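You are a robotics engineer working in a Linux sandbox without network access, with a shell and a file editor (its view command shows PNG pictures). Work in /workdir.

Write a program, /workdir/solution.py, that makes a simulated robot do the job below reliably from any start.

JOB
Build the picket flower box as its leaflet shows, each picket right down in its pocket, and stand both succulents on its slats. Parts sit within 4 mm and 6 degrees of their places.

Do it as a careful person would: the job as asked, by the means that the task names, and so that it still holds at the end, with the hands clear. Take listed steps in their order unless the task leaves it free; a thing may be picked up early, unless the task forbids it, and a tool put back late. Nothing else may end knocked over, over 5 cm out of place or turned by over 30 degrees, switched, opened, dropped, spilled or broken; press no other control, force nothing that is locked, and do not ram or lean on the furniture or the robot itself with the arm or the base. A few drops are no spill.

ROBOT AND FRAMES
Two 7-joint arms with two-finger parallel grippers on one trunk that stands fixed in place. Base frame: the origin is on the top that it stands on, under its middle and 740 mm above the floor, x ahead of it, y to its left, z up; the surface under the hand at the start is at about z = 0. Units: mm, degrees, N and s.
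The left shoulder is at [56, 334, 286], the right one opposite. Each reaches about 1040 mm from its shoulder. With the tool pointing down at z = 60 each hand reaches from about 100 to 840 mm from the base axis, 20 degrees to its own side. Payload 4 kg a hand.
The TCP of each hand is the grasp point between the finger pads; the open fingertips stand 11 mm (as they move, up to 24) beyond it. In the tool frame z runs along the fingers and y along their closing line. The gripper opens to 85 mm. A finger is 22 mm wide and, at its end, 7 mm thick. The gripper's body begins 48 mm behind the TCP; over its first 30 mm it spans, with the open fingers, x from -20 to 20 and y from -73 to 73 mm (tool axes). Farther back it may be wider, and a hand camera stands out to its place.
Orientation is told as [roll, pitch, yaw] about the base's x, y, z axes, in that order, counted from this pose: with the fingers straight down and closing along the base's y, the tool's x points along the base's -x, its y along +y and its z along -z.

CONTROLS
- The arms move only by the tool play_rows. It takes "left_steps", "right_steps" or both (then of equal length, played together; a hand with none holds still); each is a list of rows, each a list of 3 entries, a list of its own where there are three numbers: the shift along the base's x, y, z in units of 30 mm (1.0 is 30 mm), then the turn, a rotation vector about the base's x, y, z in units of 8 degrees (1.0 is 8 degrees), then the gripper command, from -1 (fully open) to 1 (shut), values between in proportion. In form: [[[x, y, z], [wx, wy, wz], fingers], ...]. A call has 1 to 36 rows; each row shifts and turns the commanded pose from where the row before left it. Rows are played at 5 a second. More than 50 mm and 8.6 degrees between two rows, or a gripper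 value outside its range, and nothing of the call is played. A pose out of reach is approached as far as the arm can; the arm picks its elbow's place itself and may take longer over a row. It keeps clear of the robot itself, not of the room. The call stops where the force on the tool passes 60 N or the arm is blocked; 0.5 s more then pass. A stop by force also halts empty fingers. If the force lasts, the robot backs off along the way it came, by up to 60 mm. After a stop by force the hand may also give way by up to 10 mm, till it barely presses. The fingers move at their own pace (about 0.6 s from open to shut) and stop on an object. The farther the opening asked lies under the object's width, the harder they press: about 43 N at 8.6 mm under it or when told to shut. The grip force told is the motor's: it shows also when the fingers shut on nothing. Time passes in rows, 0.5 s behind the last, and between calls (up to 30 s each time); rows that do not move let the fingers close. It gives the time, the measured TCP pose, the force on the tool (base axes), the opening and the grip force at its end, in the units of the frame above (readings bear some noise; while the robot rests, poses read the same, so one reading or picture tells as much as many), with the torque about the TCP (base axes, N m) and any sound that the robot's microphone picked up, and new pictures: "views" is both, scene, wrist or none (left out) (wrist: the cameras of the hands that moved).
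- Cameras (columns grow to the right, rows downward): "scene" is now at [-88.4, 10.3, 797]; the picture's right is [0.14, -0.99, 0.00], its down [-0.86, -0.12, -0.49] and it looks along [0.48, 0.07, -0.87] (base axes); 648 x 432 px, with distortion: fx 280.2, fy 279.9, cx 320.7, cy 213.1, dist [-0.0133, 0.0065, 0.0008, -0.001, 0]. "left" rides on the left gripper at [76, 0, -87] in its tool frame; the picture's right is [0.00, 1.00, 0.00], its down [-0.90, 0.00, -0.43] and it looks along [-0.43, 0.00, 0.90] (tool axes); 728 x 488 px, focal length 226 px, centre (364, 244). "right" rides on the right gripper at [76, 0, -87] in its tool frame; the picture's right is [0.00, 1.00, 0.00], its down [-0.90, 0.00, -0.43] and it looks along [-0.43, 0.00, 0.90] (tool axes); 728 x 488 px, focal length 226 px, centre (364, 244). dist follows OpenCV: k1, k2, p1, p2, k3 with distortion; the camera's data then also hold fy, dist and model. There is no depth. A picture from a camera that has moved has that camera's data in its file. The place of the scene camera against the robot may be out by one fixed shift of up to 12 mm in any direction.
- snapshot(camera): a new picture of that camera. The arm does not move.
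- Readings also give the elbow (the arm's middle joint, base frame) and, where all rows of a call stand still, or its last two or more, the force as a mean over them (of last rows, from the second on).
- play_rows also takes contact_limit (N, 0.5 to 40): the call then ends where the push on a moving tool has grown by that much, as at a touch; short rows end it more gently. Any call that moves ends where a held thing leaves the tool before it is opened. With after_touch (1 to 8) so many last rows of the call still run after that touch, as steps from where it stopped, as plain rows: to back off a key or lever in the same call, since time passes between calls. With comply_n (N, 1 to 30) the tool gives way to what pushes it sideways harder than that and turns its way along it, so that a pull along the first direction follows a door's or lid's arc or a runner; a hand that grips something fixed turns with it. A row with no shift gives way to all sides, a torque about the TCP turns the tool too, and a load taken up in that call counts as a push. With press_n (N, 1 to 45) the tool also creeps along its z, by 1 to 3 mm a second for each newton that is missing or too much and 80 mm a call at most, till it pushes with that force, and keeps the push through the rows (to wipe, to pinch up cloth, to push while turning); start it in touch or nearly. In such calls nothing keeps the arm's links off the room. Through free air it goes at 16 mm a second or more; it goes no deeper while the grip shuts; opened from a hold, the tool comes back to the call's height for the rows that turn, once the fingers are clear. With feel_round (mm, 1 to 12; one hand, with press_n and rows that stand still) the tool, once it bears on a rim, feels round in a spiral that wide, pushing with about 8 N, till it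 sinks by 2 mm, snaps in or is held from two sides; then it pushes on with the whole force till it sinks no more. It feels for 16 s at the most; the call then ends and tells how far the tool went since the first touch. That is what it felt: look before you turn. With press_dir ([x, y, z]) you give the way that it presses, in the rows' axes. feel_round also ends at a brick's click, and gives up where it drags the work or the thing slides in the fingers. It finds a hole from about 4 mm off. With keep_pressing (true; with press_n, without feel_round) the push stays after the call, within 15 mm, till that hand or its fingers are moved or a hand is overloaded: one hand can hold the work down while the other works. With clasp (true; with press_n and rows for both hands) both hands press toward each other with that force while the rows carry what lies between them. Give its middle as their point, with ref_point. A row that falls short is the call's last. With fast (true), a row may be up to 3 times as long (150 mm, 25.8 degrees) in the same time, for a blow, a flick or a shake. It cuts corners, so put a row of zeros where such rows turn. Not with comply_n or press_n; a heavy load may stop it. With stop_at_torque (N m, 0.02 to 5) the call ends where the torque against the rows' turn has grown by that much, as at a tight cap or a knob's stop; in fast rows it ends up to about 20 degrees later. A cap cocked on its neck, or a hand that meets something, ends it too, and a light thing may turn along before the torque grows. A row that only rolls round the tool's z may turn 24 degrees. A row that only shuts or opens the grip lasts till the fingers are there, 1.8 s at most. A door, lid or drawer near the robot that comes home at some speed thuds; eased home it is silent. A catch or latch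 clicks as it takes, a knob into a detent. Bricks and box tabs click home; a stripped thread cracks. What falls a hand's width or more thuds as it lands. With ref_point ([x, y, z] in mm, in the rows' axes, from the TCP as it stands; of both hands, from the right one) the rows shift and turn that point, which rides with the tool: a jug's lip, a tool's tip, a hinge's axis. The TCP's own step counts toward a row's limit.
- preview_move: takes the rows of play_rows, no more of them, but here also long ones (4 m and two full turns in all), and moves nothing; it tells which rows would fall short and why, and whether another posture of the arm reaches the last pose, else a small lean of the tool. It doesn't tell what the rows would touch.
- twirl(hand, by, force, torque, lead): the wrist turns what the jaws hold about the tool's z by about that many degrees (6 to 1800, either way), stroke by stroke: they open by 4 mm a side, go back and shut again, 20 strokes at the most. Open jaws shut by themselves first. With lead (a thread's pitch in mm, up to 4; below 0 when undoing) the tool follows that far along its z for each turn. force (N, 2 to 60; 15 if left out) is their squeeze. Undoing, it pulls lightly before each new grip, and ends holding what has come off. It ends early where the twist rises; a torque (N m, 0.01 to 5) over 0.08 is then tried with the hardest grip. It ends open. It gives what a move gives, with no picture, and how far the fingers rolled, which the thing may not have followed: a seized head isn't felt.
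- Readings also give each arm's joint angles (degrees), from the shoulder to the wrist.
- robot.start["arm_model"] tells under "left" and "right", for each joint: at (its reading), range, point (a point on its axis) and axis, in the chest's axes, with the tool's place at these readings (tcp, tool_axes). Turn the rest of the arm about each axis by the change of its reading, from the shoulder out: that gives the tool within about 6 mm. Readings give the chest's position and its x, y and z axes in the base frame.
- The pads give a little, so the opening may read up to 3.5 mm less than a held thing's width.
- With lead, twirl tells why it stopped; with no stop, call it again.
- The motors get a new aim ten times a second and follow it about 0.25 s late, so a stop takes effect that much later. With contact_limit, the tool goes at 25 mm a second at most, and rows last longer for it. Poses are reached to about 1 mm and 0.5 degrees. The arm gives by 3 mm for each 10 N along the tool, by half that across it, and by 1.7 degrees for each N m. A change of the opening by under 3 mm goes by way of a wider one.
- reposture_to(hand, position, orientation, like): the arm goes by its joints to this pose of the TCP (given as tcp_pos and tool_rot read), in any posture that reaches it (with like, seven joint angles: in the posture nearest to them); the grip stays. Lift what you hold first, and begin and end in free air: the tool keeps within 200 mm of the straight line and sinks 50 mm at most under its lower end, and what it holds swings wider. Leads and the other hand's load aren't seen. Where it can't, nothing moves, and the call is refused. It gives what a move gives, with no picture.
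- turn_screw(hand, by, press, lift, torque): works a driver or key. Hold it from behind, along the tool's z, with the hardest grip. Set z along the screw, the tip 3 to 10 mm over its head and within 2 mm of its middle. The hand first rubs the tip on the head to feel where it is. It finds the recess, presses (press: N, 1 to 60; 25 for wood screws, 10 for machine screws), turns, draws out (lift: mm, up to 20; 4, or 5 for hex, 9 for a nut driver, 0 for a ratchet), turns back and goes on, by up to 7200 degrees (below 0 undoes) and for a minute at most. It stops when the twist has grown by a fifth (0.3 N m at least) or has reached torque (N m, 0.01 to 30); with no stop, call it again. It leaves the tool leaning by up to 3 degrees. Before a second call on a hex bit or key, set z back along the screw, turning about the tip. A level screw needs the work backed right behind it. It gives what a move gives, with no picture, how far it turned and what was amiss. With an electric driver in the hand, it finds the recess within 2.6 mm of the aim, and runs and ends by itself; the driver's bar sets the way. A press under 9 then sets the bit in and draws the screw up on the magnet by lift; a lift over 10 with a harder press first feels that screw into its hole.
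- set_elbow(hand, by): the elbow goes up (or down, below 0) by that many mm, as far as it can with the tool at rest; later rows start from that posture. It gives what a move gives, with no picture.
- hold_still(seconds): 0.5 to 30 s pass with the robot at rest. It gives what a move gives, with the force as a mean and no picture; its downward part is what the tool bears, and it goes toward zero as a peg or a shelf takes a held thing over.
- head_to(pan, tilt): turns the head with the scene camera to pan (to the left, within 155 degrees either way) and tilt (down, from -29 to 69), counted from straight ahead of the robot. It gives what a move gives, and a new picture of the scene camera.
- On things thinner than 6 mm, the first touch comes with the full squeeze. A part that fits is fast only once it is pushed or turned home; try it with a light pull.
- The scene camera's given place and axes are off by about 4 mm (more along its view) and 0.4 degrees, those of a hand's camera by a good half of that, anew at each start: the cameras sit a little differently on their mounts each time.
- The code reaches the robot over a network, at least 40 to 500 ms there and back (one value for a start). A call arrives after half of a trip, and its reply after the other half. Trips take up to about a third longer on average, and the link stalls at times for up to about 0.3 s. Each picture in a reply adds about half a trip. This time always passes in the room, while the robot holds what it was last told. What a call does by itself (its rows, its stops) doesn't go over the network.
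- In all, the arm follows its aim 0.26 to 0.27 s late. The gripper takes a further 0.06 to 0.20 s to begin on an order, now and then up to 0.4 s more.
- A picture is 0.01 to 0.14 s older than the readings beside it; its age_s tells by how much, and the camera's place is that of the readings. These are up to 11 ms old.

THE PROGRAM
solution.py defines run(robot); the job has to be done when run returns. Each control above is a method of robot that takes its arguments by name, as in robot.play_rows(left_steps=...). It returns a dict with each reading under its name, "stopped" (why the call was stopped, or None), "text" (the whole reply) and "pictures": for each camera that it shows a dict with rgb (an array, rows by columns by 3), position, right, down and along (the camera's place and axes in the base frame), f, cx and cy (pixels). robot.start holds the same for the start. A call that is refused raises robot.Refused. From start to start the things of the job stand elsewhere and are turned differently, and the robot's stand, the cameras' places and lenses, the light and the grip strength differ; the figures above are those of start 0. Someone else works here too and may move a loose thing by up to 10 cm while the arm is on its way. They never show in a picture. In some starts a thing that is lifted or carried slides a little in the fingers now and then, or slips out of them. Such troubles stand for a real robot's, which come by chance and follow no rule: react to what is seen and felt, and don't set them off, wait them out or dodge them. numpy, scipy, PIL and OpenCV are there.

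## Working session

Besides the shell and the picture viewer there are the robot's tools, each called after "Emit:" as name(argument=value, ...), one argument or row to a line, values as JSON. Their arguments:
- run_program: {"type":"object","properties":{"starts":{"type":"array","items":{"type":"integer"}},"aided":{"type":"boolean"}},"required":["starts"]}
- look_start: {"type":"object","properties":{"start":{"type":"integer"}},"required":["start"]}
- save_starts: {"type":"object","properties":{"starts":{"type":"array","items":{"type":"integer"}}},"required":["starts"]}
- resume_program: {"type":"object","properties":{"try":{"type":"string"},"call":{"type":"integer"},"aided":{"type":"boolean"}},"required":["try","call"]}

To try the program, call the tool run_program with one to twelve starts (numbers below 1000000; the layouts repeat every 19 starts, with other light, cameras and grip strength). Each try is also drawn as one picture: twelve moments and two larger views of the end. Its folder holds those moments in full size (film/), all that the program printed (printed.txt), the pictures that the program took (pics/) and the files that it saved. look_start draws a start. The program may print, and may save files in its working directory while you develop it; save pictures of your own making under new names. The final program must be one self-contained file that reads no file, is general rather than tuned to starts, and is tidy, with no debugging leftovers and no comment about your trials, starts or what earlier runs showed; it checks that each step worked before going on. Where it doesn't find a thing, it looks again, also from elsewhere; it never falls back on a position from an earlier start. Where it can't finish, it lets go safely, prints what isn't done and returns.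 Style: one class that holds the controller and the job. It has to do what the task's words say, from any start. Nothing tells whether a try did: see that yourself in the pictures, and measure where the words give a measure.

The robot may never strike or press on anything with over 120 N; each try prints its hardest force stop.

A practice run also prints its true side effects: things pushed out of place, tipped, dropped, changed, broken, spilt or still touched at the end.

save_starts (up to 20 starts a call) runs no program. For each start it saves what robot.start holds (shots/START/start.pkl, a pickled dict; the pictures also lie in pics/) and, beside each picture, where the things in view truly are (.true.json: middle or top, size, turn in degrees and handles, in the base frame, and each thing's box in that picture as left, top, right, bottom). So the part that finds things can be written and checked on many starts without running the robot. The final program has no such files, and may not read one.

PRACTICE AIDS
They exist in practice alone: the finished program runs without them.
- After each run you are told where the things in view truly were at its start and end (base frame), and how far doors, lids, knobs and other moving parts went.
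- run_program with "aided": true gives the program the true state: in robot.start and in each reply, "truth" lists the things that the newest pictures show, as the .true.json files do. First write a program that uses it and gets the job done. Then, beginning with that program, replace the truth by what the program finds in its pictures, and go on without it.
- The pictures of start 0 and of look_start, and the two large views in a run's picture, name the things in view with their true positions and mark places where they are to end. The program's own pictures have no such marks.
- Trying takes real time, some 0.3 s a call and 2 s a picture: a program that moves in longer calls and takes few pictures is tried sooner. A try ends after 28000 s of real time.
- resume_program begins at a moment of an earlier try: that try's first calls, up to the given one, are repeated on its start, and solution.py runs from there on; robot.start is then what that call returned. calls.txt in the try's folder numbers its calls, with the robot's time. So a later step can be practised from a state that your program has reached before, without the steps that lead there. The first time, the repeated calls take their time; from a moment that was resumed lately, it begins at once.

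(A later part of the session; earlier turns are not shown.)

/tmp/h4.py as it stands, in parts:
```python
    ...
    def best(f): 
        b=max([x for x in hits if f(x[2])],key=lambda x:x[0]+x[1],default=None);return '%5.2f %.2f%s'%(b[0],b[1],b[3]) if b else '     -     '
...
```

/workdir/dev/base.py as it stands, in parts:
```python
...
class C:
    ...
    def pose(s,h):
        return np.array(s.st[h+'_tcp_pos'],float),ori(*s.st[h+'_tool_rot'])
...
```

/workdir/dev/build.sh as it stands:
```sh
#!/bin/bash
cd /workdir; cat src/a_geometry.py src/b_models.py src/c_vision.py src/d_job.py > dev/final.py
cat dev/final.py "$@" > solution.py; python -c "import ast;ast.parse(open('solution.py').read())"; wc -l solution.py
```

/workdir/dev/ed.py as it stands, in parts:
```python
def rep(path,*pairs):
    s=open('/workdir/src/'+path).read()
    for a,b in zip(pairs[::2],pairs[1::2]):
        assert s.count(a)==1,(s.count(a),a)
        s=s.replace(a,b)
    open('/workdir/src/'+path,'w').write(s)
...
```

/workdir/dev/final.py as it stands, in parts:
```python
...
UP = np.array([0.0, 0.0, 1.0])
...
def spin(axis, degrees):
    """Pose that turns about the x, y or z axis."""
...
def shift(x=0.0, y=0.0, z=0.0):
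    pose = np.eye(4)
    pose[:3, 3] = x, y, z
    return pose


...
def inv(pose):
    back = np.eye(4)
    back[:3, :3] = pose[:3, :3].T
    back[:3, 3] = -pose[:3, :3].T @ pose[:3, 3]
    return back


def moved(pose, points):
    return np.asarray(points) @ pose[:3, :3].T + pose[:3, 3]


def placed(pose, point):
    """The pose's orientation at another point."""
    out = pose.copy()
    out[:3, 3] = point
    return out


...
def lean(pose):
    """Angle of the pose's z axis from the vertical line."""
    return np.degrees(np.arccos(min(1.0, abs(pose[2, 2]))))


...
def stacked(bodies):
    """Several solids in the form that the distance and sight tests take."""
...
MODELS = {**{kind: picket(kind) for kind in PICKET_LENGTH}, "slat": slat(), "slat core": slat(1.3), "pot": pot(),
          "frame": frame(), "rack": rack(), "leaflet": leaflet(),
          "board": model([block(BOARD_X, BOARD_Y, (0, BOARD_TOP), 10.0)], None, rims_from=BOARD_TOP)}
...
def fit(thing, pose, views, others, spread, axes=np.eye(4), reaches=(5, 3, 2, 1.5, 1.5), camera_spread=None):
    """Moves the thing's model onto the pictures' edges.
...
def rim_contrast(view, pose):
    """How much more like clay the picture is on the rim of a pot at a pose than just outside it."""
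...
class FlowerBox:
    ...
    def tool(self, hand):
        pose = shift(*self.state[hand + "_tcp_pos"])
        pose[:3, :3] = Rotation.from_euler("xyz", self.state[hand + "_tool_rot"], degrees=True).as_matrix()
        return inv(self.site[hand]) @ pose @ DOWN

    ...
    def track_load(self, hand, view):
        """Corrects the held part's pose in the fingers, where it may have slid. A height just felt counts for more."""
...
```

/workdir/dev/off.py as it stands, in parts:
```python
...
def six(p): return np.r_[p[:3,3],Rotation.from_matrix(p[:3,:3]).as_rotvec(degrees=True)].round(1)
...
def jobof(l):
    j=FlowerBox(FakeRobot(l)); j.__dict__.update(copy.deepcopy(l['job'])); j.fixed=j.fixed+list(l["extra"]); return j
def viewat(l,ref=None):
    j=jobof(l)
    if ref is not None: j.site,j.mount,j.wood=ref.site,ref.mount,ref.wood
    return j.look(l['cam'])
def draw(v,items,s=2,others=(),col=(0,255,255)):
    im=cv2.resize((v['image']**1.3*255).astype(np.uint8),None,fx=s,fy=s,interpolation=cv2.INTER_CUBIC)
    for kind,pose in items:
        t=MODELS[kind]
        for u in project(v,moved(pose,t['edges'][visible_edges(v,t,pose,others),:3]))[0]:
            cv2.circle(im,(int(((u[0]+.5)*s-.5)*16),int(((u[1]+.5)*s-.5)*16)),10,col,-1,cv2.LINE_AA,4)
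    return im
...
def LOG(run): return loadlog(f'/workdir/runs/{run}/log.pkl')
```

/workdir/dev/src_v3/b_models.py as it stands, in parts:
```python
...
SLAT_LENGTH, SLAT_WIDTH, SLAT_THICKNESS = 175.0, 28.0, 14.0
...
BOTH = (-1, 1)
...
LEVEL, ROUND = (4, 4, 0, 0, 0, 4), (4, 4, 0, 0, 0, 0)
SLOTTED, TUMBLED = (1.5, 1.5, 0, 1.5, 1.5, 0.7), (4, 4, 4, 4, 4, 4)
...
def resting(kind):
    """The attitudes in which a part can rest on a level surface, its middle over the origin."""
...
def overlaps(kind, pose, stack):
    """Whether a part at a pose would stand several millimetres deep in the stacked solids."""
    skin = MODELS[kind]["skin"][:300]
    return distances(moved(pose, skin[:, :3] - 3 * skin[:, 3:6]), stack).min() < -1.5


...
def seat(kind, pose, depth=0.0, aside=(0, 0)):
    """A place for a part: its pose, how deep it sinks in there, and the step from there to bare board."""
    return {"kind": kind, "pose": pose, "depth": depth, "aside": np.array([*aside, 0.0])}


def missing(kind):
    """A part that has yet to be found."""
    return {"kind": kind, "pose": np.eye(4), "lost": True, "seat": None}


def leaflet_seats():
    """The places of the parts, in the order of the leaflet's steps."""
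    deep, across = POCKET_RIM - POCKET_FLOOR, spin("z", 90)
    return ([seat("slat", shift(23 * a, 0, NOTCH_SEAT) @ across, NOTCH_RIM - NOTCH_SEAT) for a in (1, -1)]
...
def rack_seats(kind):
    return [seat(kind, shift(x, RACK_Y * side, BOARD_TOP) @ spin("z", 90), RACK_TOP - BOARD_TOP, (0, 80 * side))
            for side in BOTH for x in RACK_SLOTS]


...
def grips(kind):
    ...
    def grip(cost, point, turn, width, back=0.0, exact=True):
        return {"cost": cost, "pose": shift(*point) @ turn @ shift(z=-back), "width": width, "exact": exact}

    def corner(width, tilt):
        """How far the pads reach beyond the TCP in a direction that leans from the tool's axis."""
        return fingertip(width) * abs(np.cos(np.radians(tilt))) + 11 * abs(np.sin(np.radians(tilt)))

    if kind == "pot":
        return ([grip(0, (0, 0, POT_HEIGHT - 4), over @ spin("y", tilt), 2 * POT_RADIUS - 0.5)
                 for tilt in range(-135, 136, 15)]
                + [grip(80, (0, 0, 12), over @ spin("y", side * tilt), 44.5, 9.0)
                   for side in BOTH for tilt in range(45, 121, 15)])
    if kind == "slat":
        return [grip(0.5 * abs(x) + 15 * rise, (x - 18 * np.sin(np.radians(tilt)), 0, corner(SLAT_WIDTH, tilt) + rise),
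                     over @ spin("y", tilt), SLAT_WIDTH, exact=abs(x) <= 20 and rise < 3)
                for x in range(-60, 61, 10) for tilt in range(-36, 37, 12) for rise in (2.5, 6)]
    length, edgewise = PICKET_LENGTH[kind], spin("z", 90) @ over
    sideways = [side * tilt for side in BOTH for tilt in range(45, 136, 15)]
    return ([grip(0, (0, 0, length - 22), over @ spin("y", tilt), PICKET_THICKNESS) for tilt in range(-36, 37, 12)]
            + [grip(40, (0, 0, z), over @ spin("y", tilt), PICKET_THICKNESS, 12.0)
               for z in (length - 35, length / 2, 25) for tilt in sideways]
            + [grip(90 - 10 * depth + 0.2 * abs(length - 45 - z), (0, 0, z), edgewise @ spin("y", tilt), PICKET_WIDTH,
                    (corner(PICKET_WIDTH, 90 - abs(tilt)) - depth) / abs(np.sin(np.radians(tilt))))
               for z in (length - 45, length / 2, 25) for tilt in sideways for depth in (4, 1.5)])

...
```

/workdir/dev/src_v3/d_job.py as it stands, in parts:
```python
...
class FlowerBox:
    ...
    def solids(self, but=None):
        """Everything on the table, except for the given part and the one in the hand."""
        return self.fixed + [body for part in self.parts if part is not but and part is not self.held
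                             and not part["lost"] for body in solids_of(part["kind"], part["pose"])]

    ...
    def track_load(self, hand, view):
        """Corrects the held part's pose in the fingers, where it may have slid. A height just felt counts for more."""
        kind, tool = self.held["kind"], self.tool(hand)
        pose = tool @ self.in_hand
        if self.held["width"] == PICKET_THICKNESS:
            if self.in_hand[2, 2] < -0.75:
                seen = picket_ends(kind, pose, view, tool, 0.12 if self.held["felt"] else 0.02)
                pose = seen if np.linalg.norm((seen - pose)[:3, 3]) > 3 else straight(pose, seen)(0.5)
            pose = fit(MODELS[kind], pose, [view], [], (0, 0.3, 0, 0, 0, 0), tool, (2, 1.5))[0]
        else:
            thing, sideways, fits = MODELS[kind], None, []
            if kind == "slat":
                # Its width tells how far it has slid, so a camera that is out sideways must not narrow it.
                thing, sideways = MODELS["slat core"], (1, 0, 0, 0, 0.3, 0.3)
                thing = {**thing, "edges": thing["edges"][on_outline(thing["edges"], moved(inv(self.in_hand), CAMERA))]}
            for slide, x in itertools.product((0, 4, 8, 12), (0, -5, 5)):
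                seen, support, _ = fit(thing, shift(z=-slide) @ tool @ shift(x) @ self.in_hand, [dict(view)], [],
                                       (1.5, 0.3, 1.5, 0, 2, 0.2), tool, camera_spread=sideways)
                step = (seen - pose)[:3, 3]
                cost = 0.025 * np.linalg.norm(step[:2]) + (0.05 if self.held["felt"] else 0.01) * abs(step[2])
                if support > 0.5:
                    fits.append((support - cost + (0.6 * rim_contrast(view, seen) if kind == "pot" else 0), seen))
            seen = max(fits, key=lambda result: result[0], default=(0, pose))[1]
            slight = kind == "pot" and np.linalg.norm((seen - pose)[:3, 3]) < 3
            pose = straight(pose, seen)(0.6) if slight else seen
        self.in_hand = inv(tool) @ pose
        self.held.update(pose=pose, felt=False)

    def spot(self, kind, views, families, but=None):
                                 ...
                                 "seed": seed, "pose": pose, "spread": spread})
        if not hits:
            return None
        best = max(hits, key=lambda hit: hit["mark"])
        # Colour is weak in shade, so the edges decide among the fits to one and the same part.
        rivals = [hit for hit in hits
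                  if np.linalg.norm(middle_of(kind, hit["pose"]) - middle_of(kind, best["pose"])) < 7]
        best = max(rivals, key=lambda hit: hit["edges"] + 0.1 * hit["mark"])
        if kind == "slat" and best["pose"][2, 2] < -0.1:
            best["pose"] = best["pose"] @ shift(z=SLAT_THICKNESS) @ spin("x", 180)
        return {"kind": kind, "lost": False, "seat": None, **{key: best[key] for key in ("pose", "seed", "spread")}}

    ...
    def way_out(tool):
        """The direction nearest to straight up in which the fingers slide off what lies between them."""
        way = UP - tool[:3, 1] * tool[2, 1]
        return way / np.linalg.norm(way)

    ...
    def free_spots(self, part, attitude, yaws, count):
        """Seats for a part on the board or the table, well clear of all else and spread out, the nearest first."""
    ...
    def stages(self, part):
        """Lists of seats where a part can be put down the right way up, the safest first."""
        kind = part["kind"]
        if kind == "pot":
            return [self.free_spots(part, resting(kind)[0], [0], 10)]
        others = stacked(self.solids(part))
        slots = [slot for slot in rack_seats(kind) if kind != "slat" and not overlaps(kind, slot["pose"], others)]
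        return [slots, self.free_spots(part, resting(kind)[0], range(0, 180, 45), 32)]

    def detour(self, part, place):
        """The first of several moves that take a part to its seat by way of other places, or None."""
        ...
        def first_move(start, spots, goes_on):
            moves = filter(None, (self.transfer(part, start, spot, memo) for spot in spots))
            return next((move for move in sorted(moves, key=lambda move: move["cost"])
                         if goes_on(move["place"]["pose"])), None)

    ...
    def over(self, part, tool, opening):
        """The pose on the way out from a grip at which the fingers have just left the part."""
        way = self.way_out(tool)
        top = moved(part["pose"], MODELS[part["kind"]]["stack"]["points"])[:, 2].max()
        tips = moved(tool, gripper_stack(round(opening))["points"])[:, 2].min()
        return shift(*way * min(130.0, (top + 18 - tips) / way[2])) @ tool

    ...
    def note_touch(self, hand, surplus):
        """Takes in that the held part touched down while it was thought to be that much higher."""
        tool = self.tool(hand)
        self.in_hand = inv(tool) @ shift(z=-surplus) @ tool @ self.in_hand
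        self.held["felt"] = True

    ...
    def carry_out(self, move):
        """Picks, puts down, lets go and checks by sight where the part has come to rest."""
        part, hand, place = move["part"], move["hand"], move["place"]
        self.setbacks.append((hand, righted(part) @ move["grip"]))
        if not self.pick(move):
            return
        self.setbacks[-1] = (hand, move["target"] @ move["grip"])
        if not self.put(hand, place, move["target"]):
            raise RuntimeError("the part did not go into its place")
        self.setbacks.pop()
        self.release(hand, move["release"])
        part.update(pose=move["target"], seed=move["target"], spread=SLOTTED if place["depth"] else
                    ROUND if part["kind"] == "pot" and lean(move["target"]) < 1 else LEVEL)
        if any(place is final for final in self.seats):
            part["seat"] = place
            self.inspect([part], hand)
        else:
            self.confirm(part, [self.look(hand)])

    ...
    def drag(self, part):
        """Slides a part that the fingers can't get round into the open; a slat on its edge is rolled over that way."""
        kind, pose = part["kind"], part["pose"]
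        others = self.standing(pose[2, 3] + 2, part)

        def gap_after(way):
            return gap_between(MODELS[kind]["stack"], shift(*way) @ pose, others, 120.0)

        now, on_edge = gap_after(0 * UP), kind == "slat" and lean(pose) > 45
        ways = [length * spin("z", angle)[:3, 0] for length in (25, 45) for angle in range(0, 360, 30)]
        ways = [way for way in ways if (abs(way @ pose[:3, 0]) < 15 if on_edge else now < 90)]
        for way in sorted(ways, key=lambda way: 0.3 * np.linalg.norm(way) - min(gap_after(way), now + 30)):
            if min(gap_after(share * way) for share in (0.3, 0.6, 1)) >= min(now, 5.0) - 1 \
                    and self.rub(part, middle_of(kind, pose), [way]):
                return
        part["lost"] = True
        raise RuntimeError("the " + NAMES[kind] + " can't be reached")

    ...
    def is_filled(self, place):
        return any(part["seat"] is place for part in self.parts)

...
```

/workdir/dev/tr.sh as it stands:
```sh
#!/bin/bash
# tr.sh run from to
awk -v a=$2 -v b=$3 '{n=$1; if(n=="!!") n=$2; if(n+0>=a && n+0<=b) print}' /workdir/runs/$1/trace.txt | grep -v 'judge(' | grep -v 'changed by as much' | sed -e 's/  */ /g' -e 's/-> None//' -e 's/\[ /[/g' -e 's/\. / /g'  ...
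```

View /workdir/dev/v.png

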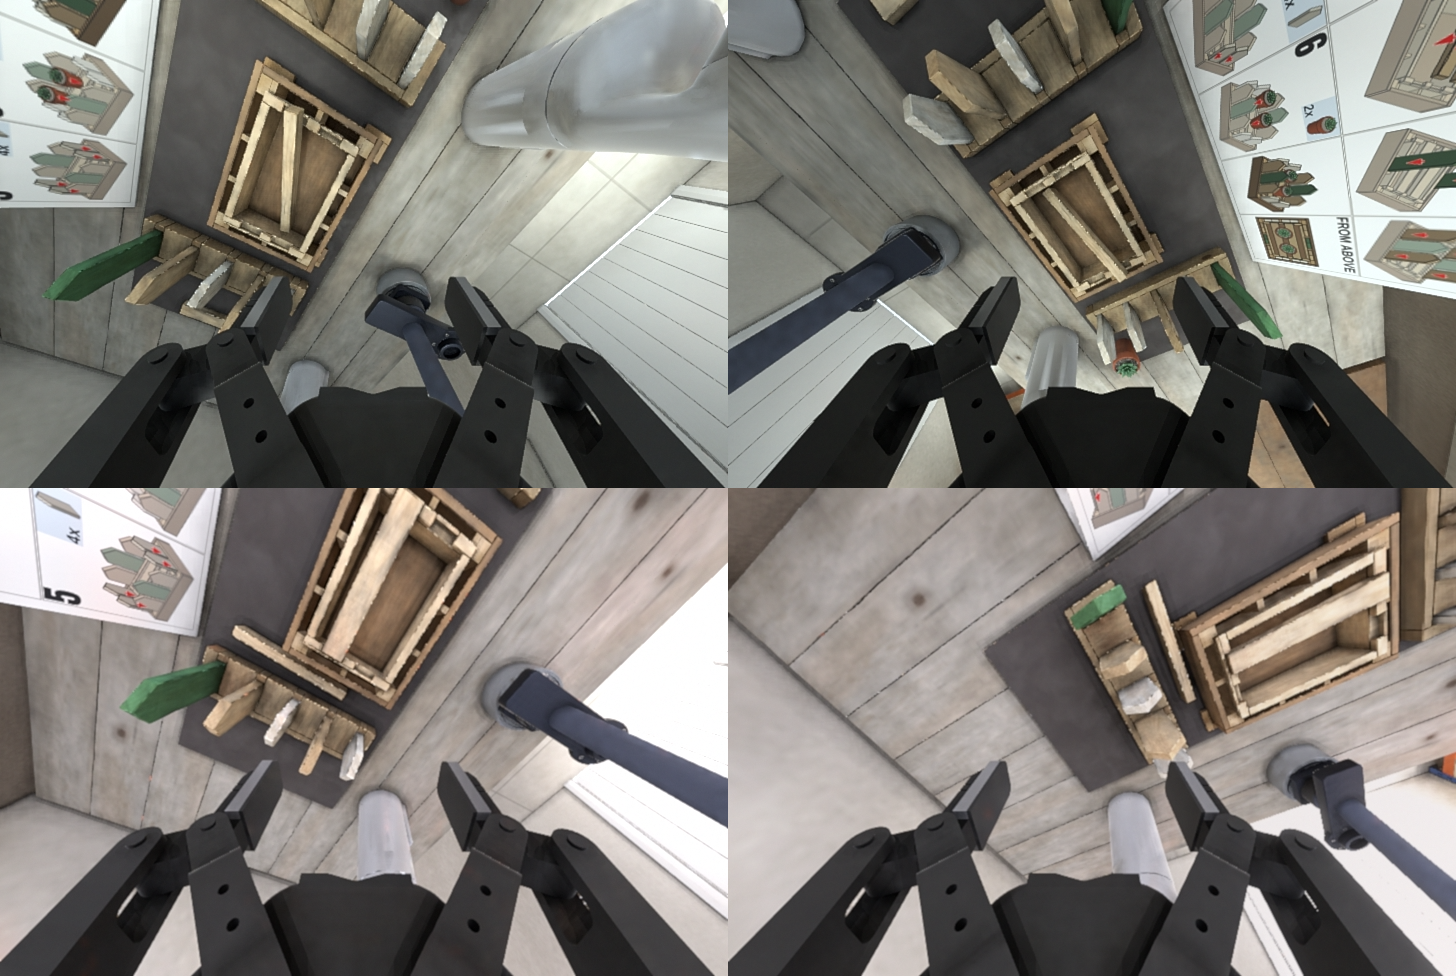

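```bash
cd /workdir; python3 - <<'E'
import sys; sys.path.insert(0,'dev')
from ed import *
rep('b_models.py','''    """A place for a part: its pose, how deep it sinks in there, and the step from there to bare board."""
    return {"kind": kind, "pose": pose, "depth": depth, "aside": np.array([*aside, 0.0])}
''','''    """A place for a part: its pose, how deep it sinks in there, and the step from there to bare board.

    "rest" is the pose that the part takes when it is let go.
    """
    return {"kind": kind, "pose": pose, "rest": pose, "depth": depth, "aside": np.array([*aside, 0.0])}


def toppling(place):
    """Seats at which a slat leans on one long edge, so far that it falls flat on to a place."""
    hinges = [(shift(y=side * SLAT_WIDTH / 2), spin("x", -55 * side)) for side in BOTH]
    return [{**place, "pose": place["pose"] @ hinge @ turn @ inv(hinge)} for hinge, turn in hinges]
''','''        return [grip(0.5 * abs(x) + 15 * rise, (x - 18 * np.sin(np.radians(tilt)), 0, corner(SLAT_WIDTH, tilt) + rise),
                     over @ spin("y", tilt), SLAT_WIDTH, exact=abs(x) <= 20 and rise < 3)
                for x in range(-60, 61, 10) for tilt in range(-36, 37, 12) for rise in (2.5, 6)]
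''','''        def astride(base, width, x, tilt, rise, exact):
            """A grip with the fingertips a rise above the face on which the slat rests; base lies on that face."""
            point = moved(base, (x - 18 * np.sin(np.radians(tilt)), 0, corner(width, tilt) + rise))
            return grip(0.5 * abs(x) + 420 * rise / (42 - width) / 2, point, placed(base, 0) @ over @ spin("y", tilt),
                        width, exact=exact)
        XX
''')
E
python3 - <<'E'
import re
p='/workdir/src/b_models.py'; s=open(p).read()
a=s.index("        def astride("); b=s.index("        XX\n")+len("        XX\n")
s=s[:a]+'''        def astride(x, tilt, width, rise):
            """The tool's pose over a slat that lies along x, the fingertips a rise above the ground."""
            return shift(x - 18 * np.sin(np.radians(tilt)), 0, corner(width, tilt) + rise) @ over @ spin("y", tilt)

        on_edge = shift(0, -SLAT_WIDTH / 2, SLAT_THICKNESS / 2) @ spin("x", -90)
        return ([grip(0.5 * abs(x) + 15 * rise, (0, 0, 0), astride(x, tilt, SLAT_WIDTH, rise), SLAT_WIDTH,
                      exact=abs(x) <= 20 and rise < 3)
                 for x in range(-60, 61, 10) for tilt in range(-36, 37, 12) for rise in (2.5, 6)]
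                + [grip(0.5 * abs(x) + 5 * rise, (0, 0, 0), on_edge @ turn @ astride(x, tilt, SLAT_THICKNESS, rise),
                        SLAT_THICKNESS, exact=False)
                   for turn in (np.eye(4), spin("z", 180)) for x in range(-70, 71, 10) for tilt in range(-36, 37, 12)
                   for rise in (14, 19)])
'''+s[b:]
open(p,'w').write(s)
E
python3 - <<'E'
import sys; sys.path.insert(0,'/workdir/dev')
from ed import *
rep('d_job.py','''        if kind == "slat" and best["pose"][2, 2] < -0.1:
''','''        if kind == "slat" and best["pose"][:3, 2] @ (UP + (0.3 * but["pose"][:3, 2] if but else 0)) < 0:
''','''        others = stacked(self.solids(part))
        slots = [slot for slot in rack_seats(kind) if kind != "slat" and not overlaps(kind, slot["pose"], others)]
        return [slots, self.free_spots(part, resting(kind)[0], range(0, 180, 45), 32)]
''','''        spots, others = self.free_spots(part, resting(kind)[0], range(0, 180, 45), 32), stacked(self.solids(part))
        if kind == "slat":
            return [spots, [leaning for spot in spots for leaning in toppling(spot)]]
        return [[slot for slot in rack_seats(kind) if not overlaps(kind, slot["pose"], others)], spots]
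''','''                         if goes_on(move["place"]["pose"])), None)''','''                         if goes_on(move["place"]["rest"])), None)''',
'''        part.update(pose=move["target"], seed=move["target"], spread=SLOTTED if place["depth"] else
                    ROUND if part["kind"] == "pot" and lean(move["target"]) < 1 else LEVEL)
''','''        rest = place["rest"] @ inv(place["pose"]) @ move["target"]
        part.update(pose=rest, seed=rest, spread=SLOTTED if place["depth"] else
                    ROUND if part["kind"] == "pot" and lean(rest) < 1 else LEVEL)
''','''        """Slides a part that the fingers can't get round into the open; a slat on its edge is rolled over that way."""
''','''        """Slides a part that the fingers can't get round into the open."""
''','''        now, on_edge = gap_after(0 * UP), kind == "slat" and lean(pose) > 45
        ways = [length * spin("z", angle)[:3, 0] for length in (25, 45) for angle in range(0, 360, 30)]
        ways = [way for way in ways if (abs(way @ pose[:3, 0]) < 15 if on_edge else now < 90)]
''','''        now = gap_after(0 * UP)
        ways = [length * spin("z", angle)[:3, 0] for length in (25, 45) for angle in range(0, 360, 30) if now < 90]
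''')
E
cat > dev/t11.py <<'E'
exec(open('/workdir/dev/off.py').read())
def fix(j):
    for s in j.seats: s['rest']=s['pose']
def show(m): return m and (m['hand'],round(m['cost']),six(inv(m['grip'])),m['width'],m['opening'],m['release'],six(m['target']))
for run,ns in (('025_start129',(20,24,28,32,36,40)),('025_start136',(24,28))):
    L=LOG(run)
    for n in ns:
        j=jobof(L[n]); fix(j)
        part=[p for p in j.parts if p['kind']=='slat' and p['lost']][0]; part['lost']=False
        place=[s for s in j.seats if not j.is_filled(s)][0]
        t=time.time(); m=j.detour(part,place)
        print(run,n,six(part['pose']),show(m),'%.0fs'%(time.time()-t),flush=True)
E
python3 dev/t11.py
```

```text
025_start129 20 [ 36.7 -32.7  67.5 -85.2 -57.3  84.5] ('right', 227, array([16.7,  7. , 35.5, 89.6, -9.4,  9.4]), 14.0, 32.0, 32.0, array([-122. , -434. ,   11.5,  -55. ,    0. ,   -0. ])) 74s
025_start129 24 [ 19.8 -22.5  65.8 -81.6 -59.7  86.7] ('right', 209, array([-1.8,  7. , 26.4, 89.6, -9.4,  9.4]), 14.0, 32.0, 32.0, array([-170. , -434. ,   11.5,  -55. ,   -0. ,    0. ])) 74s
025_start129 28 [ 19.9 -11.8  36.   71.5  65.7  65.7] ('left', 260, array([ -30. ,    7. ,   24.5,   -0. , -127.3,  127.3]), 14.0, 23.0, 32.0, array([ 16. , 520. ,  11.5,  42.9, -42.9, -82.4])) 22s
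025_start129 32 [ -4.9 -12.3  63.2  47.5  85.2  65.2] ('right', 207, array([ -1.8,  -7. ,  26.4, -89.6,  -9.4,  -9.4]), 14.0, 32.0, 32.0, array([-170. , -434. ,   11.5,    0. ,   83.1,  159.7])) 36s
025_start129 36 [  9.9  -8.9  63.3  67.3 -71.4 -42.4] ('right', 222, array([  -0. ,    7. ,   24.5,   -0. , -127.3,  127.3]), 14.0, 32.0, 32.0, array([-170. , -434. ,   11.5,   -0. ,   83.1,  159.7])) 83s
025_start129 40 [  8.6  -9.4  62.9 -76.8 -70.   92.5] ('right', 207, array([   1.8,   -7. ,   26.4,  -12.7, -121. , -121. ]), 14.0, 32.0, 32.0, array([-170. , -434. ,   11.5,  -55. ,    0. ,    0. ])) 112s
025_start136 24 [ 58.9 158.5  26.   90.   -2.1  -2.1] None 10s
025_start136 28 [ 69.2 140.4  26.   90.   -1.9  -1.9] ('left', 234, array([-60. ,  -7. ,  24.5, -90. ,  -0. ,  -0. ]), 14.0, 32.0, 32.0, array([ 16. , 520. ,  11.5,  42.9, -42.9, -82.4])) 16s
```

```bash
cd /workdir; cat dev/mkresume.py; sed -n '100,104p;128,130p' runs/025_start129/calls.txt | cut -c1-150
```

```text
# mkresume.py RUN LOGINDEX 'script body' -> dev/res.py
exec(open('/workdir/dev/off.py').read())
import base64,zlib
l=LOG(sys.argv[1])[int(sys.argv[2])]
blob=base64.b64encode(zlib.compress(pickle.dumps((l['job'],l['extra'],l['st'])))).decode()
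print('call',l['call'])
open('/workdir/dev/res.py','w').write('''
import base64,zlib
def SCRIPT(job):
    d,extra,st=pickle.loads(zlib.decompress(base64.b64decode("%s")))
    job.__dict__.update(d); job.fixed=job.fixed+list(extra); job.state=job.robot.hold_still(seconds=0.5)
    %s
'''%(blob,sys.argv[3]))
100 256.0 s play_rows
101 261.9 s play_rows
102 262.1 s snapshot
103 263.7 s play_rows
104 266.4 s play_rows
128 338.8 s play_rows
129 339.1 s snapshot
130 353.6 s play_rows
```

```bash
cd /workdir; python3 dev/mkresume.py 025_start129 19 '[s.update(rest=s["pose"]) for s in job.seats]; job.fill(job.seats[0]); job.park()'; dev/build.sh dev/tail.py dev/res.py
```

```text
call 111
1964 solution.py
```

Emit:
resume_program(
  try="025_start129",
  call=111,
)

```text
start 129: the program ran to its end; ended at 638 s after 142 calls; force stops 0; side effects: none; picture: runs/026_start129/film.png
truly, at the start (base frame, mm): pot slat middle [280.0, 245.0, 19.0], turned 0.0 degrees; potted succulent middle [188.0, -406.0, 48.0], turned 99.0 degrees; pot slat middle [280.0, 185.0, 19.0], turned 0.0 degrees; potted succulent middle [367.0, -372.0, 48.0], turned 180.0 degrees; tall green picket middle [426.0, 105.0, 97.0], turned -90.0 degrees; tall green picket middle [426.0, -305.0, 97.0], turned -90.0 degrees; bare pine picket middle [368.0, 105.0, 83.0], turned -90.0 degrees; bare pine picket middle [368.0, -305.0, 83.0], turned -90.0 degrees; bare pine picket middle [252.0, 105.0, 83.0], turned -90.0 degrees; bare pine picket middle [310.0, -305.0, 83.0], turned -90.0 degrees; short white picket middle [194.0, 105.0, 70.0], turned -90.0 degrees; short white picket middle [310.0, 105.0, 70.0], turned -90.0 degrees; short white picket middle [194.0, -305.0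, 70.0], turned -90.0 degrees; short white picket middle [252.0, -305.0, 70.0], turned -90.0 degrees; flower box leaflet middle [591.0, -127.0, 133.0], turned -89.0 degrees; flower box frame middle [265.0, -100.0, 43.0], turned -90.0 degrees
truly, at the end (base frame, mm): pot slat middle [280.0, 245.0, 19.0], turned 0.0 degrees; potted succulent middle [188.0, -406.0, 48.0], turned 99.0 degrees; pot slat middle [288.0, -102.0, 73.0], turned 90.0 degrees; potted succulent middle [367.0, -372.0, 48.0], turned 180.0 degrees; tall green picket middle [426.0, 105.0, 97.0], turned -90.0 degrees; tall green picket middle [426.0, -305.0, 97.0], turned -90.0 degrees; bare pine picket middle [368.0, 105.0, 83.0], turned -90.0 degrees; bare pine picket middle [368.0, -305.0, 83.0], turned -90.0 degrees; bare pine picket middle [252.0, 105.0, 83.0], turned -90.0 degrees; bare pine picket middle [310.0, -305.0, 83.0], turned -90.0 degrees; short white picket middle [194.0, 105.0, 70.0], turned -90.0 degrees; short white picket middle [310.0, 105.0, 70.0], turned -90.0 degrees; short white picket middle [194.0, -305.0, 70.0], turned -90.0 degrees; short white picket middle [252.0, -305.0, 70.0], turned -90.0 degrees
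 1 hunt(<slat [ 23. -45.1 97.4 -0.3 0. -90.2] L LOST>) -> None <slat [ 24.8 -30.7 71. 39.3 70.3 56.7] T> cpu14
 13 detour(<slat [ 24.8 -30.7 71. 39.3 70.3 56.7] T>, seat(slat [23. 0. 66.])) -> move(right <slat [ 24.8 -30.7 71. 39.3 70.3 56.7
 21 put(right, seat(slat [-165.8 -395.8 11.5]), [-165.8 -395.8 11.5 26.4 63.6 122.2]) -> False 
 49 hunt(<slat [ -26. -433.7 11.5 -0. 82.9 159.6] T LOST>) -> None <slat [ -30.1 -431.6 0. 0. 0. 1.6] L> cpu13
calls 142 clock 638.0 probes 10
```

```bash
cd /workdir; dev/tr.sh 026_start129 13 70 190 | grep -vE "track_frame|travel" | head -50
```

```text
 13 spot(slat, [view0, view1, view2, view3], [[arr, [4, 4, 0, 0, 0, 4]], [arr, [4, 4, 0, 0, 0, 4]], [arr, [1.50, 1.50, 0, 1.50, 1.50, 0.70]], [arr, [4, 4, 4, 4, 4, 4]]], <slat [23 -45.1 97.4
 13 detour(<slat [24.8 -30.7 71 39.3 70.3 56.7] T>, seat(slat [23 0 66])) -> move(right <slat [24.8 -30.7 71 39.3 70.3 56.7] T> cost 248 grip [8 -7 28.5 -89.6 -9.4 -9.4] open 32/32 to [-165.
 13 pick(move(right <slat [24.8 -30.7 71 39.3 70.3 56.7] T> cost 248 grip [8 -7 28.5 -89.6 -9.4 -9.4] open 32/32 to [-165.8 -395.8 11.5 26.4 63.6 122.2])) -> True gap 14.9
 16 confirm(<slat [24.8 -30.7 71 39.3 70.3 56.7] T>, [view4]) -> True <slat [24.5 -32.6 70.2 39.3 70.8 56.6] T>
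 16 spot(slat, [view4], [[arr, [4, 4, 4, 4, 4, 4]]], <slat [24.8 -30.7 71 39.3 70.3 56.7] T>) -> <slat [24.5 -32.6 70.2 39.3 70.8 56.6] T> 
 21 put(right, seat(slat [-165.8 -395.8 11.5]), [-165.8 -395.8 11.5 26.4 63.6 122.2]) -> False 
 25 track_load(right, view5)  [7.9 -7 29 -89.6 -9.3 -9.5]
 26 sink( -12, 1.20, 4) -> 5.28 off [0.7 -0.8] F [-1.1, -0.6, 0.8] T [-0.08, -0.07, -0.04]
 30 track_load(right, view6)  [-0.1 -16.9 42.7 -89.6 -9.4 -9.5]
 33 sink( -12, 1.20, 4) -> -11.05 off [1.2 -0.4] F [-0.5, -1.1, 0.1] T [0.01, 0.01, -0.02]
 37 track_load(right, view7)  [-0.3 -17.5 43.4 -89.6 -9.6 -9.7]
 39 sink( -12, 1.20, 4) -> -11.47 off [0.8 0.8] F [0.6, -0.3, -0.2] T [0.0, -0.02, -0.01]
 40 recover()  
 41 put(right, seat(slat [-26 -434 11.5]), [-26 -434 11.5 0 83.1 159.7]) -> True 
 44 track_load(right, view8)  [1.6 -10.9 34.2 -89.6 -9.6 -9.7]
 45 sink( -12, 1.20, 4) -> -2.24 off [0 0.5] F [-0.1, -0.5, 0.3] T [0.0, 0.05, -0.03]
 47 release(right, 24.00)  
 49 hunt(<slat [-26 -433.7 11.5 0 82.9 159.6] T LOST>)  <slat [-30.1 -431.6 0 0 0 1.6] L> cpu13
 62 spot(slat, [view9, view10, view11, view12], [[arr, [4, 4, 0, 0, 0, 4]], [arr, [4, 4, 0, 0, 0, 4]], [arr, [1.50, 1.50, 0, 1.50, 1.50, 0.70]], [arr, [4, 4, 4, 4, 4, 4]]], <slat [-26 -433.7
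 62 pick(move(right <slat [-30.1 -431.6 0 0 0 1.6] L> cost 144 grip [2.2 0 28.3 179 0 -18.8] open 46/37 to [23 0 66 0 0 90])) -> True gap 28.0
 65 confirm(<slat [-30.1 -431.6 0 0 0 1.6] L>, [view13]) -> True <slat [-31.2 -431.5 0 0 0 1.3] L>
 65 spot(slat, [view13], [[arr, [4, 4, 0, 0, 0, 4]], [arr, [4, 4, 0, 0, 0, 4]], [arr, [4, 4, 0, 0, 0, 4]], [arr, [1.50, 1.50, 0, 1.50, 1.50, 0.70]]], <slat [-30.1 -431.6 0 0 0 1.6] L>) -> <s
 70 put(right, seat(slat [23 0 66]), [23 0 66 0 0 90]) -> True 
 70 plain_ground(right, [23 0 98 0 0 90]) -> [23 -30 98 0 0 90] 
```

```bash
cd /workdir; python3 - <<'E'
import sys; sys.path.insert(0,'/workdir/dev')
from ed import *
rep('d_job.py','''        """Corrects the held part's pose in the fingers, where it may have slid. A height just felt counts for more."""
''','''        """Corrects the held part's pose in the fingers, where it may have slid. A height just felt counts for more.

        A slat that is held by its faces shows too little of itself; touch alone corrects its pose.
        """
''','''        else:
            thing, sideways, fits = MODELS[kind], None, []
''','''        elif self.held["width"] != SLAT_THICKNESS:
            thing, sideways, fits = MODELS[kind], None, []
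''','''        self.in_hand = inv(tool) @ shift(z=-surplus) @ tool @ self.in_hand
''','''        way = self.way_out(tool)
        self.in_hand = inv(tool) @ shift(*-surplus * way / way[2]) @ tool @ self.in_hand
''')
E
python3 dev/mkresume.py 025_start136 23 '[s.update(rest=s["pose"]) for s in job.seats]; job.fill(job.seats[1]); job.park()'; dev/build.sh dev/tail.py dev/res.py
```

```text
call 128
1968 solution.py
```

Emit:
resume_program(
  try="025_start136",
  call=128,
)

```text
start 136: the program ran to its end; ended at 676 s after 105 calls; force stops 0; side effects: none; picture: runs/027_start136/film.png
truly, at the start (base frame, mm): pot slat middle [280.0, 345.0, 19.0], turned 0.0 degrees; potted succulent middle [207.0, -341.0, 48.0], turned -111.0 degrees; pot slat middle [280.0, 285.0, 19.0], turned 0.0 degrees; potted succulent middle [381.0, -308.0, 48.0], turned -95.0 degrees; tall green picket middle [426.0, 205.0, 97.0], turned -90.0 degrees; tall green picket middle [426.0, -205.0, 97.0], turned -90.0 degrees; bare pine picket middle [368.0, 205.0, 83.0], turned -90.0 degrees; bare pine picket middle [368.0, -205.0, 83.0], turned -90.0 degrees; bare pine picket middle [252.0, 205.0, 83.0], turned -90.0 degrees; bare pine picket middle [310.0, -205.0, 83.0], turned -90.0 degrees; short white picket middle [194.0, 205.0, 70.0], turned -90.0 degrees; short white picket middle [310.0, 205.0, 70.0], turned -90.0 degrees; short white picket middle [194.0, -205.0, 70.0], turned -90.0 degrees; short white picket middle [252.0, -205.0, 70.0], turned -90.0 degrees; flower box leaflet middle [591.0, -28.0, 133.0], turned -87.0 degrees; picket board middle [310.0, 0.0, 19.0], turned -90.0 degrees
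truly, at the end (base frame, mm): pot slat middle [289.0, -1.0, 73.0], turned -90.0 degrees; potted succulent middle [207.0, -341.0, 48.0], turned -111.0 degrees; pot slat middle [243.0, -2.0, 73.0], turned 90.0 degrees; potted succulent middle [381.0, -308.0, 48.0], turned -95.0 degrees; tall green picket middle [426.0, 205.0, 97.0], turned -90.0 degrees; tall green picket middle [426.0, -205.0, 97.0], turned -90.0 degrees; bare pine picket middle [368.0, 205.0, 83.0], turned -90.0 degrees; bare pine picket middle [368.0, -205.0, 83.0], turned -90.0 degrees; bare pine picket middle [252.0, 205.0, 83.0], turned -90.0 degrees; bare pine picket middle [310.0, -205.0, 83.0], turned -90.0 degrees; short white picket middle [194.0, 205.0, 70.0], turned -90.0 degrees; short white picket middle [310.0, 205.0, 70.0], turned -90.0 degrees; short white picket middle [194.0, -205.0, 70.0], turned -90.0 degrees; short white picket middle [252.0, -205.0, 70.0], turned -90.0 degrees
 1 detour(<slat [ 58.9 158.5 26. 90. -2.1 -2.1] L>, seat(slat [-23. 0. 66.])) -> None cpu10
 1 settle(<slat [ 58.9 158.5 26. 90. -2.1 -2.1] L>) -> False 
 1 drag(<slat [ 58.9 158.5 26. 90. -2.1 -2.1] L>) -> None <slat [ 58.9 158.5 26. 90. -2.1 -2.1] L LOST>
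 6 hunt(<slat [ 58.9 158.5 26. 90. -2.1 -2.1] L LOST>) -> None <slat [ 77.8 146.8 26. 90. -1.8 -1.8] L> cpu13
 18 detour(<slat [ 77.8 146.8 26. 90. -1.8 -1.8] L>, seat(slat [-23. 0. 66.])) -> move(left <slat [ 77.8 146.8 26. 90. -1.8 -1.8] 
calls 105 clock 675.0 probes 5
```

```bash
cd /workdir; cp src/*.py dev/src_v3/; dev/tr.sh 025_start147 366 660 170 | grep -E "pick\(|put\(|track_load|sink|is_seated|hunt|confirm" | head -60
```

```text
 368 confirm(<pot [74.6 -315.1 12 0 0 0 ] R>, [view53]) -> True <pot [74.5 -315.3 12 0 0 0 ] R>
 372 put(right, seat(pot [0 40 80]), [0 40 80 0 0 0]) -> True 
 375 track_load(right, view54)  [-2.8 0.1 56.3 -180 0 0 ]
 376 sink( -12, 1.20, 4) -> -4.44 off [-0.2 0 ] F [0.4, -0.7, 0.2] T [-0.02, -0.04, 0.0]
 380 track_load(right, view55)  [-2.5 0.1 56.3 -180 0 0.4]
 381 sink( -12, 1.20, 4) -> -4.60 off [0 -0.4] F [-0.4, -1.2, 1.1] T [0.02, 0.02, 0.03]
 387 is_seated(<pot [0 40 80 0 0 0] R seated>, [view56]) -> False 
 390 is_seated(<pot [0 40 80 0 0 0] R seated>, [view57]) -> False 
 393 is_seated(<pot [0 40 80 0 0 0] R seated>, [view58]) -> False 
 393 hunt(<pot [0 40 80 0 0 0] R LOST>)  <pot [3.2 38 80 0 0 0 ] R> cpu27
 405 pick(move(right <pot [3.2 38 80 0 0 0 ] R> cost 38 grip [0 0 52 -178.5 -23.5 0 ] open 74/74 to [0 40 80 0 0 -15])) -> True gap 56.5
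 408 confirm(<pot [3.2 38 80 0 0 0 ] R>, [view63]) -> True <pot [2.8 37.8 80 0 0 0 ] R>
 413 put(right, seat(pot [0 40 80]), [0 40 80 0 0 -15]) -> True 
 416 track_load(right, view64)  [-3.4 0.1 61.2 -178.4 -23.5 0.4]
 417 sink( -12, 1.20, 4) -> -8.54 off [0 0.2] F [-0.3, -0.2, 0.9] T [-0.04, 0.01, 0.03]
 421 track_load(right, view65)  [-2.4 0 57.3 -178.4 -23.5 0.4]
 423 sink( -12, 1.20, 4) -> -4.76 off [0.1 0.3] F [0.4, -1.0, 0.7] T [0.05, 0.02, -0.02]
 429 is_seated(<pot [0 40 80 0 0 -15] R seated>, [view66]) -> False 
 432 is_seated(<pot [0 40 80 0 0 -15] R seated>, [view67]) -> False 
 435 is_seated(<pot [0 40 80 0 0 -15] R seated>, [view68]) -> False 
 435 hunt(<pot [0 40 80 0 0 -15] R LOST>)  <pot [3.2 38.9 80 0 0 0 ] R> cpu26
 447 pick(move(right <pot [3.2 38.9 80 0 0 0 ] R> cost 38 grip [0 0 52 -166.3 68.9 0 ] open 74/74 to [0 40 80 0 0 45])) -> True gap 56.3
 450 confirm(<pot [3.2 38.9 80 0 0 0 ] R>, [view73]) -> True <pot [2.9 38.6 80 0 0 0 ] R>
 454 put(right, seat(pot [0 40 80]), [0 40 80 0 0 45]) -> True 
 457 track_load(right, view74)  [-2.9 0 56.7 166.2 -68.9 -0.2]
 458 sink( -12, 1.20, 4) -> -4.66 off [0.4 0.2] F [-0.4, 0.5, 0.4] T [0.01, 0.03, 0.04]
 462 track_load(right, view75)  [-2.9 0.1 56.7 166.2 -68.8 -0.5]
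 463 sink( -12, 1.20, 4) -> -4.33 off [0.2 0 ] F [0.5, 0.7, 0.5] T [-0.01, -0.01, -0.04]
 469 is_seated(<pot [0 40 80 0 0 45] R seated>, [view76]) -> False 
 472 is_seated(<pot [0 40 80 0 0 45] R seated>, [view77]) -> False 
 475 is_seated(<pot [0 40 80 0 0 45] R seated>, [view78]) -> False 
 475 hunt(<pot [0 40 80 0 0 45] R LOST>)  <pot [2.8 38.7 80 0 0 0 ] R> cpu25
 487 pick(move(right <pot [2.8 38.7 80 0 0 0 ] R> cost 38 grip [0 0 52 -173.9 -46.6 0 ] open 74/74 to [0 40 80 0 0 -30])) -> True gap 55.2
 490 confirm(<pot [2.8 38.7 80 0 0 0 ] R>, [view83]) -> True <pot [2.9 38.2 80 0 0 0 ] R>
 495 put(right, seat(pot [0 40 80]), [0 40 80 0 0 -30]) -> True 
 498 track_load(right, view84)  [-1.2 0.2 56.8 -173.8 -46.6 0.6]
 499 sink( -12, 1.20, 4) -> -4.51 off [0.5 -0.1] F [-0.2, -0.2, 0.7] T [-0.01, -0.03, 0.01]
 503 track_load(right, view85)  [-1.3 0.4 56.4 -173.8 -46.6 0.3]
 505 sink( -12, 1.20, 4) -> -4.09 off [-0.1 -0.3] F [0.4, -0.5, 0.1] T [0.0, 0.0, -0.01]
 511 is_seated(<pot [0 40 80 0 0 -30] R seated>, [view86]) -> False 
 514 is_seated(<pot [0 40 80 0 0 -30] R seated>, [view87]) -> False 
 517 is_seated(<pot [0 40 80 0 0 -30] R seated>, [view88]) -> False 
 517 hunt(<pot [0 40 80 0 0 -30] R LOST>)  <pot [2.7 38.1 80 0 0 0 ] R> cpu26
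 529 pick(move(right <pot [2.7 38.1 80 0 0 0 ] R> cost 38 grip [0 0 52 -178.5 -23.5 0 ] open 74/74 to [0 40 80 0 0 -15])) -> True gap 56.4
 532 confirm(<pot [2.7 38.1 80 0 0 0 ] R>, [view93]) -> True <pot [2.4 38 80 0 0 0 ] R>
 535 put(right, seat(pot [0 40 80]), [0 40 80 0 0 -15]) -> True 
 538 track_load(right, view94)  [-3.3 0 60.2 178.4 23.5 0.3]
 540 sink( -12, 1.20, 4) -> -8.08 off [0.1 0.5] F [0.8, 0.8, 0.9] T [0.01, 0.05, 0.0]
 544 track_load(right, view95)  [-2.8 0.1 57.2 -178.4 -23.5 1.2]
 547 sink( -12, 1.20, 4) -> -4.98 off [0.1 -0.4] F [0.1, 1.0, 0.9] T [-0.01, -0.04, -0.01]
 553 is_seated(<pot [0 40 80 0 0 -15] R seated>, [view96]) -> False 
 556 is_seated(<pot [0 40 80 0 0 -15] R seated>, [view97]) -> False 
 559 is_seated(<pot [0 40 80 0 0 -15] R seated>, [view98]) -> False 
 559 hunt(<pot [0 40 80 0 0 -15] R LOST>)  <pot [3.5 38.6 80 0 0 0 ] R> cpu25
 571 pick(move(right <pot [3.5 38.6 80 0 0 0 ] R> cost 38 grip [0 0 52 -178.5 -23.5 0 ] open 74/74 to [0 40 80 0 0 -15])) -> True gap 56.6
 574 confirm(<pot [3.5 38.6 80 0 0 0 ] R>, [view103]) -> True <pot [3.5 38.2 80 0 0 0 ] R>
 578 put(right, seat(pot [0 40 80]), [0 40 80 0 0 -15]) -> True 
 581 track_load(right, view104)  [1.3 -0.1 56.3 -178.4 -23.5 0.3]
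 582 sink( -12, 1.20, 4) -> -3.23 off [-0.7 0.1] F [-1.1, 0.0, 0.2] T [-0.03, 0.01, -0.01]
 586 track_load(right, view105)  [0.9 0.1 53 -178.4 -23.5 0.2]
```

```bash
cd /workdir; dev/tr.sh 025_start145 455 560 150 | grep -E "pick\(|track_load|sink|hunt|confirm" | head -24; echo; dev/tr.sh 025_start135 460 532 150 | grep -E "pick\(|track_load|sink|hunt|confirm" | head -20
```

```text
 458 confirm(<pot [-73.8 -355.6 31.6 -61.3 61 74.4] L>, [view58]) -> True <pot [-73.9 -356.8 31.6 -61.2 61 74.3] L>
 470 track_load(left, view59)  [23.3 0.1 47.9 0 -149.7 0 ]
 472 sink( -12, 1.20, 4) -> -1.69 off [0.7 -1.2] F [0.7, -0.1, 0.9] T [0.07, -0.07, 0.01]
 484 hunt(<pot [0 -40 80 0 0 -180] R LOST>)  <pot [4.2 -41.6 80 0 0 0 ] R> cpu25
 499 pick(move(right <pot [4.2 -41.6 80 0 0 0 ] R> cost 35 grip [0 0 52 -166.3 -68.9 0 ] open 74/74 to [0 -40 80 0 0 -75])) -> True gap 55.1
 502 confirm(<pot [4.2 -41.6 80 0 0 0 ] R>, [view67]) -> True <pot [4 -42.1 80 0 0 0 ] R>
 509 track_load(right, view68)  [-0.3 -0.2 51.9 -166.2 -68.8 0.6]
 512 sink( -12, 1.20, 4) -> 0.38 off [1.7 1.6] F [-0.2, 0.4, 0.1] T [0.0, 0.04, 0.02]
 524 hunt(<pot [0 -40 80 0 0 -75] R LOST>)  <pot [1.6 -37.6 80 0 0 0 ] R> cpu23
 536 pick(move(right <pot [1.6 -37.6 80 0 0 0 ] R> cost 35 grip [0 0 52 -46.6 -173.9 0 ] open 74/74 to [0 -40 80 0 0 180])) -> True gap 55.3
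 539 confirm(<pot [1.6 -37.6 80 0 0 0 ] R>, [view76]) -> True <pot [2.3 -38 80 0 0 0 ] R>
 547 track_load(right, view77)  [0.3 -0.2 51.4 -46.5 -173.6 0.1]
 548 sink( -12, 1.20, 4) -> 0.27 off [0.6 -0.1] F [0.0, 0.2, 0.0] T [-0.02, -0.01, 0.02]

 461 pick(move(right <pot [-78 -379.9 19.6 62.5 60.3 -75.8] L> cost 138 grip [-26 0 45 -173.9 0 -46.6] open 74/66 to [0 -40 80 0 0 -30])) -> True gap 
 464 confirm(<pot [-78 -379.9 19.6 62.5 60.3 -75.8] L>, [view60]) -> True <pot [-77.6 -377.7 19.6 62.8 60 -76.2] L>
 472 track_load(right, view61)  [-28.6 0.2 50.1 -174.2 -0.1 -45.4]
 473 sink( -12, 1.20, 4) -> 5.83 off [-1.5 -0.5] F [0.3, 0.0, -1.2] T [-0.04, -0.01, -0.04]
 477 track_load(right, view62)  [-31.2 0.2 54.4 -174.1 -0.1 -45.5]
 480 sink( -12, 1.20, 4) -> 2.12 off [2.2 2.2] F [0.2, 0.3, -1.5] T [-0.02, 0.02, 0.01]
 493 hunt(<pot [0 -40 80 0 0 -30] R LOST>)  <pot [4.6 -41.1 80 0 0 0 ] R> cpu24
 505 pick(move(right <pot [4.6 -41.1 80 0 0 0 ] R> cost 40 grip [0 0 52 -46.6 -173.9 0 ] open 74/74 to [0 -40 80 0 0 180])) -> True gap 54.9
 508 confirm(<pot [4.6 -41.1 80 0 0 0 ] R>, [view70]) -> True <pot [5 -40.9 80 0 0 0 ] R>
 516 track_load(right, view71)  [-0.7 0.1 52.4 -46.5 -173.6 0.1]
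 519 sink( -12, 1.20, 4) -> -0.08 off [-0.1 2 ] F [0.1, 0.5, 0.5] T [0.03, 0.03, 0.01]
```

```bash
cd /workdir; cat > dev/t12.py <<'E'
exec(open('/workdir/dev/off.py').read())
L=LOG('025_start147')
ims=[]
for n in (55,):
    l=L[n]; j=jobof(l); v=viewat(l); hand=l['cam']; tool=j.tool(hand); pose=tool@j.in_hand
    print(six(j.in_hand),six(j.mount[hand]))
    j.in_hand=jobof(L[54]).in_hand; pose=tool@j.in_hand; print(six(j.in_hand))
    a=draw(v,[('pot',pose)],3)
    for slide,x in itertools.product((0,4,8),(0,-5,5)):
        for cam in (None,(1,0,0,0,0.3,0.3)):
            seen,support,_=fit(MODELS['pot'],shift(z=-slide)@tool@shift(x)@j.in_hand,[dict(v)],[],(1.5,0.3,1.5,0,2,0.2),tool,camera_spread=cam)
            print(slide,x,six(inv(tool)@seen)[:3],round(support,2),round(rim_contrast(v,seen),2),end=' | ')
        print()
    j.track_load(hand,v)
    b=draw(v,[('pot',tool@j.in_hand)],3,col=(255,255,0))
    raw=cv2.resize((v['image']**1.3*255).astype(np.uint8),None,fx=3,fy=3,interpolation=cv2.INTER_CUBIC)
    ims+=[x[650:1250,364*3-260:364*3+260] for x in (raw,a,b)]
cv2.imwrite('/workdir/dev/v.png',np.hstack(ims)[...,::-1])
E
python3 dev/t12.py
```

```text
[  -2.8    0.    51.9 -180.    -0.     0. ] [ 2.6  2.   1.5  0.1 -0.  -0. ]
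[   0.2   -0.    51.9 -180.    -0.    -0.2]
0 0 [-1.   0.2 52.3] 0.45 0.19 | 0 0 [ 0.2  0.1 51.5] 0.82 0.18 | 
0 -5 [-3.8 -0.1 52. ] 0.32 -0.17 | 0 -5 [-4.  -0.  51.9] 0.32 -0.18 | 
0 5 [ 4.8 -0.2 51.2] 0.32 0.28 | 0 5 [ 4.3 -0.  50.9] 0.47 0.29 | 
4 0 [ 0.2  0.  55.3] 0.43 0.25 | 4 0 [-0.7  0.  55.9] 0.54 0.27 | 
4 -5 [-2.8  0.  56.4] 0.55 0.25 | 4 -5 [-2.8 -0.  56.4] 0.55 0.22 | 
4 5 [ 4.8 -0.2 56. ] 0.3 0.21 | 4 5 [ 5.  -0.1 55.7] 0.39 0.2 | 
8 0 [ 0.  -0.1 59.8] 0.48 0.26 | 8 0 [-1.4  0.  59.5] 0.51 0.19 | 
8 -5 [-3.6 -0.  59.6] 0.52 0.1 | 8 -5 [-3.5  0.  60.1] 0.45 0.09 | 
8 5 [ 4.7 -0.1 60.1] 0.37 0.19 | 8 5 [ 4.8 -0.1 60.1] 0.35 0.17 | 
```

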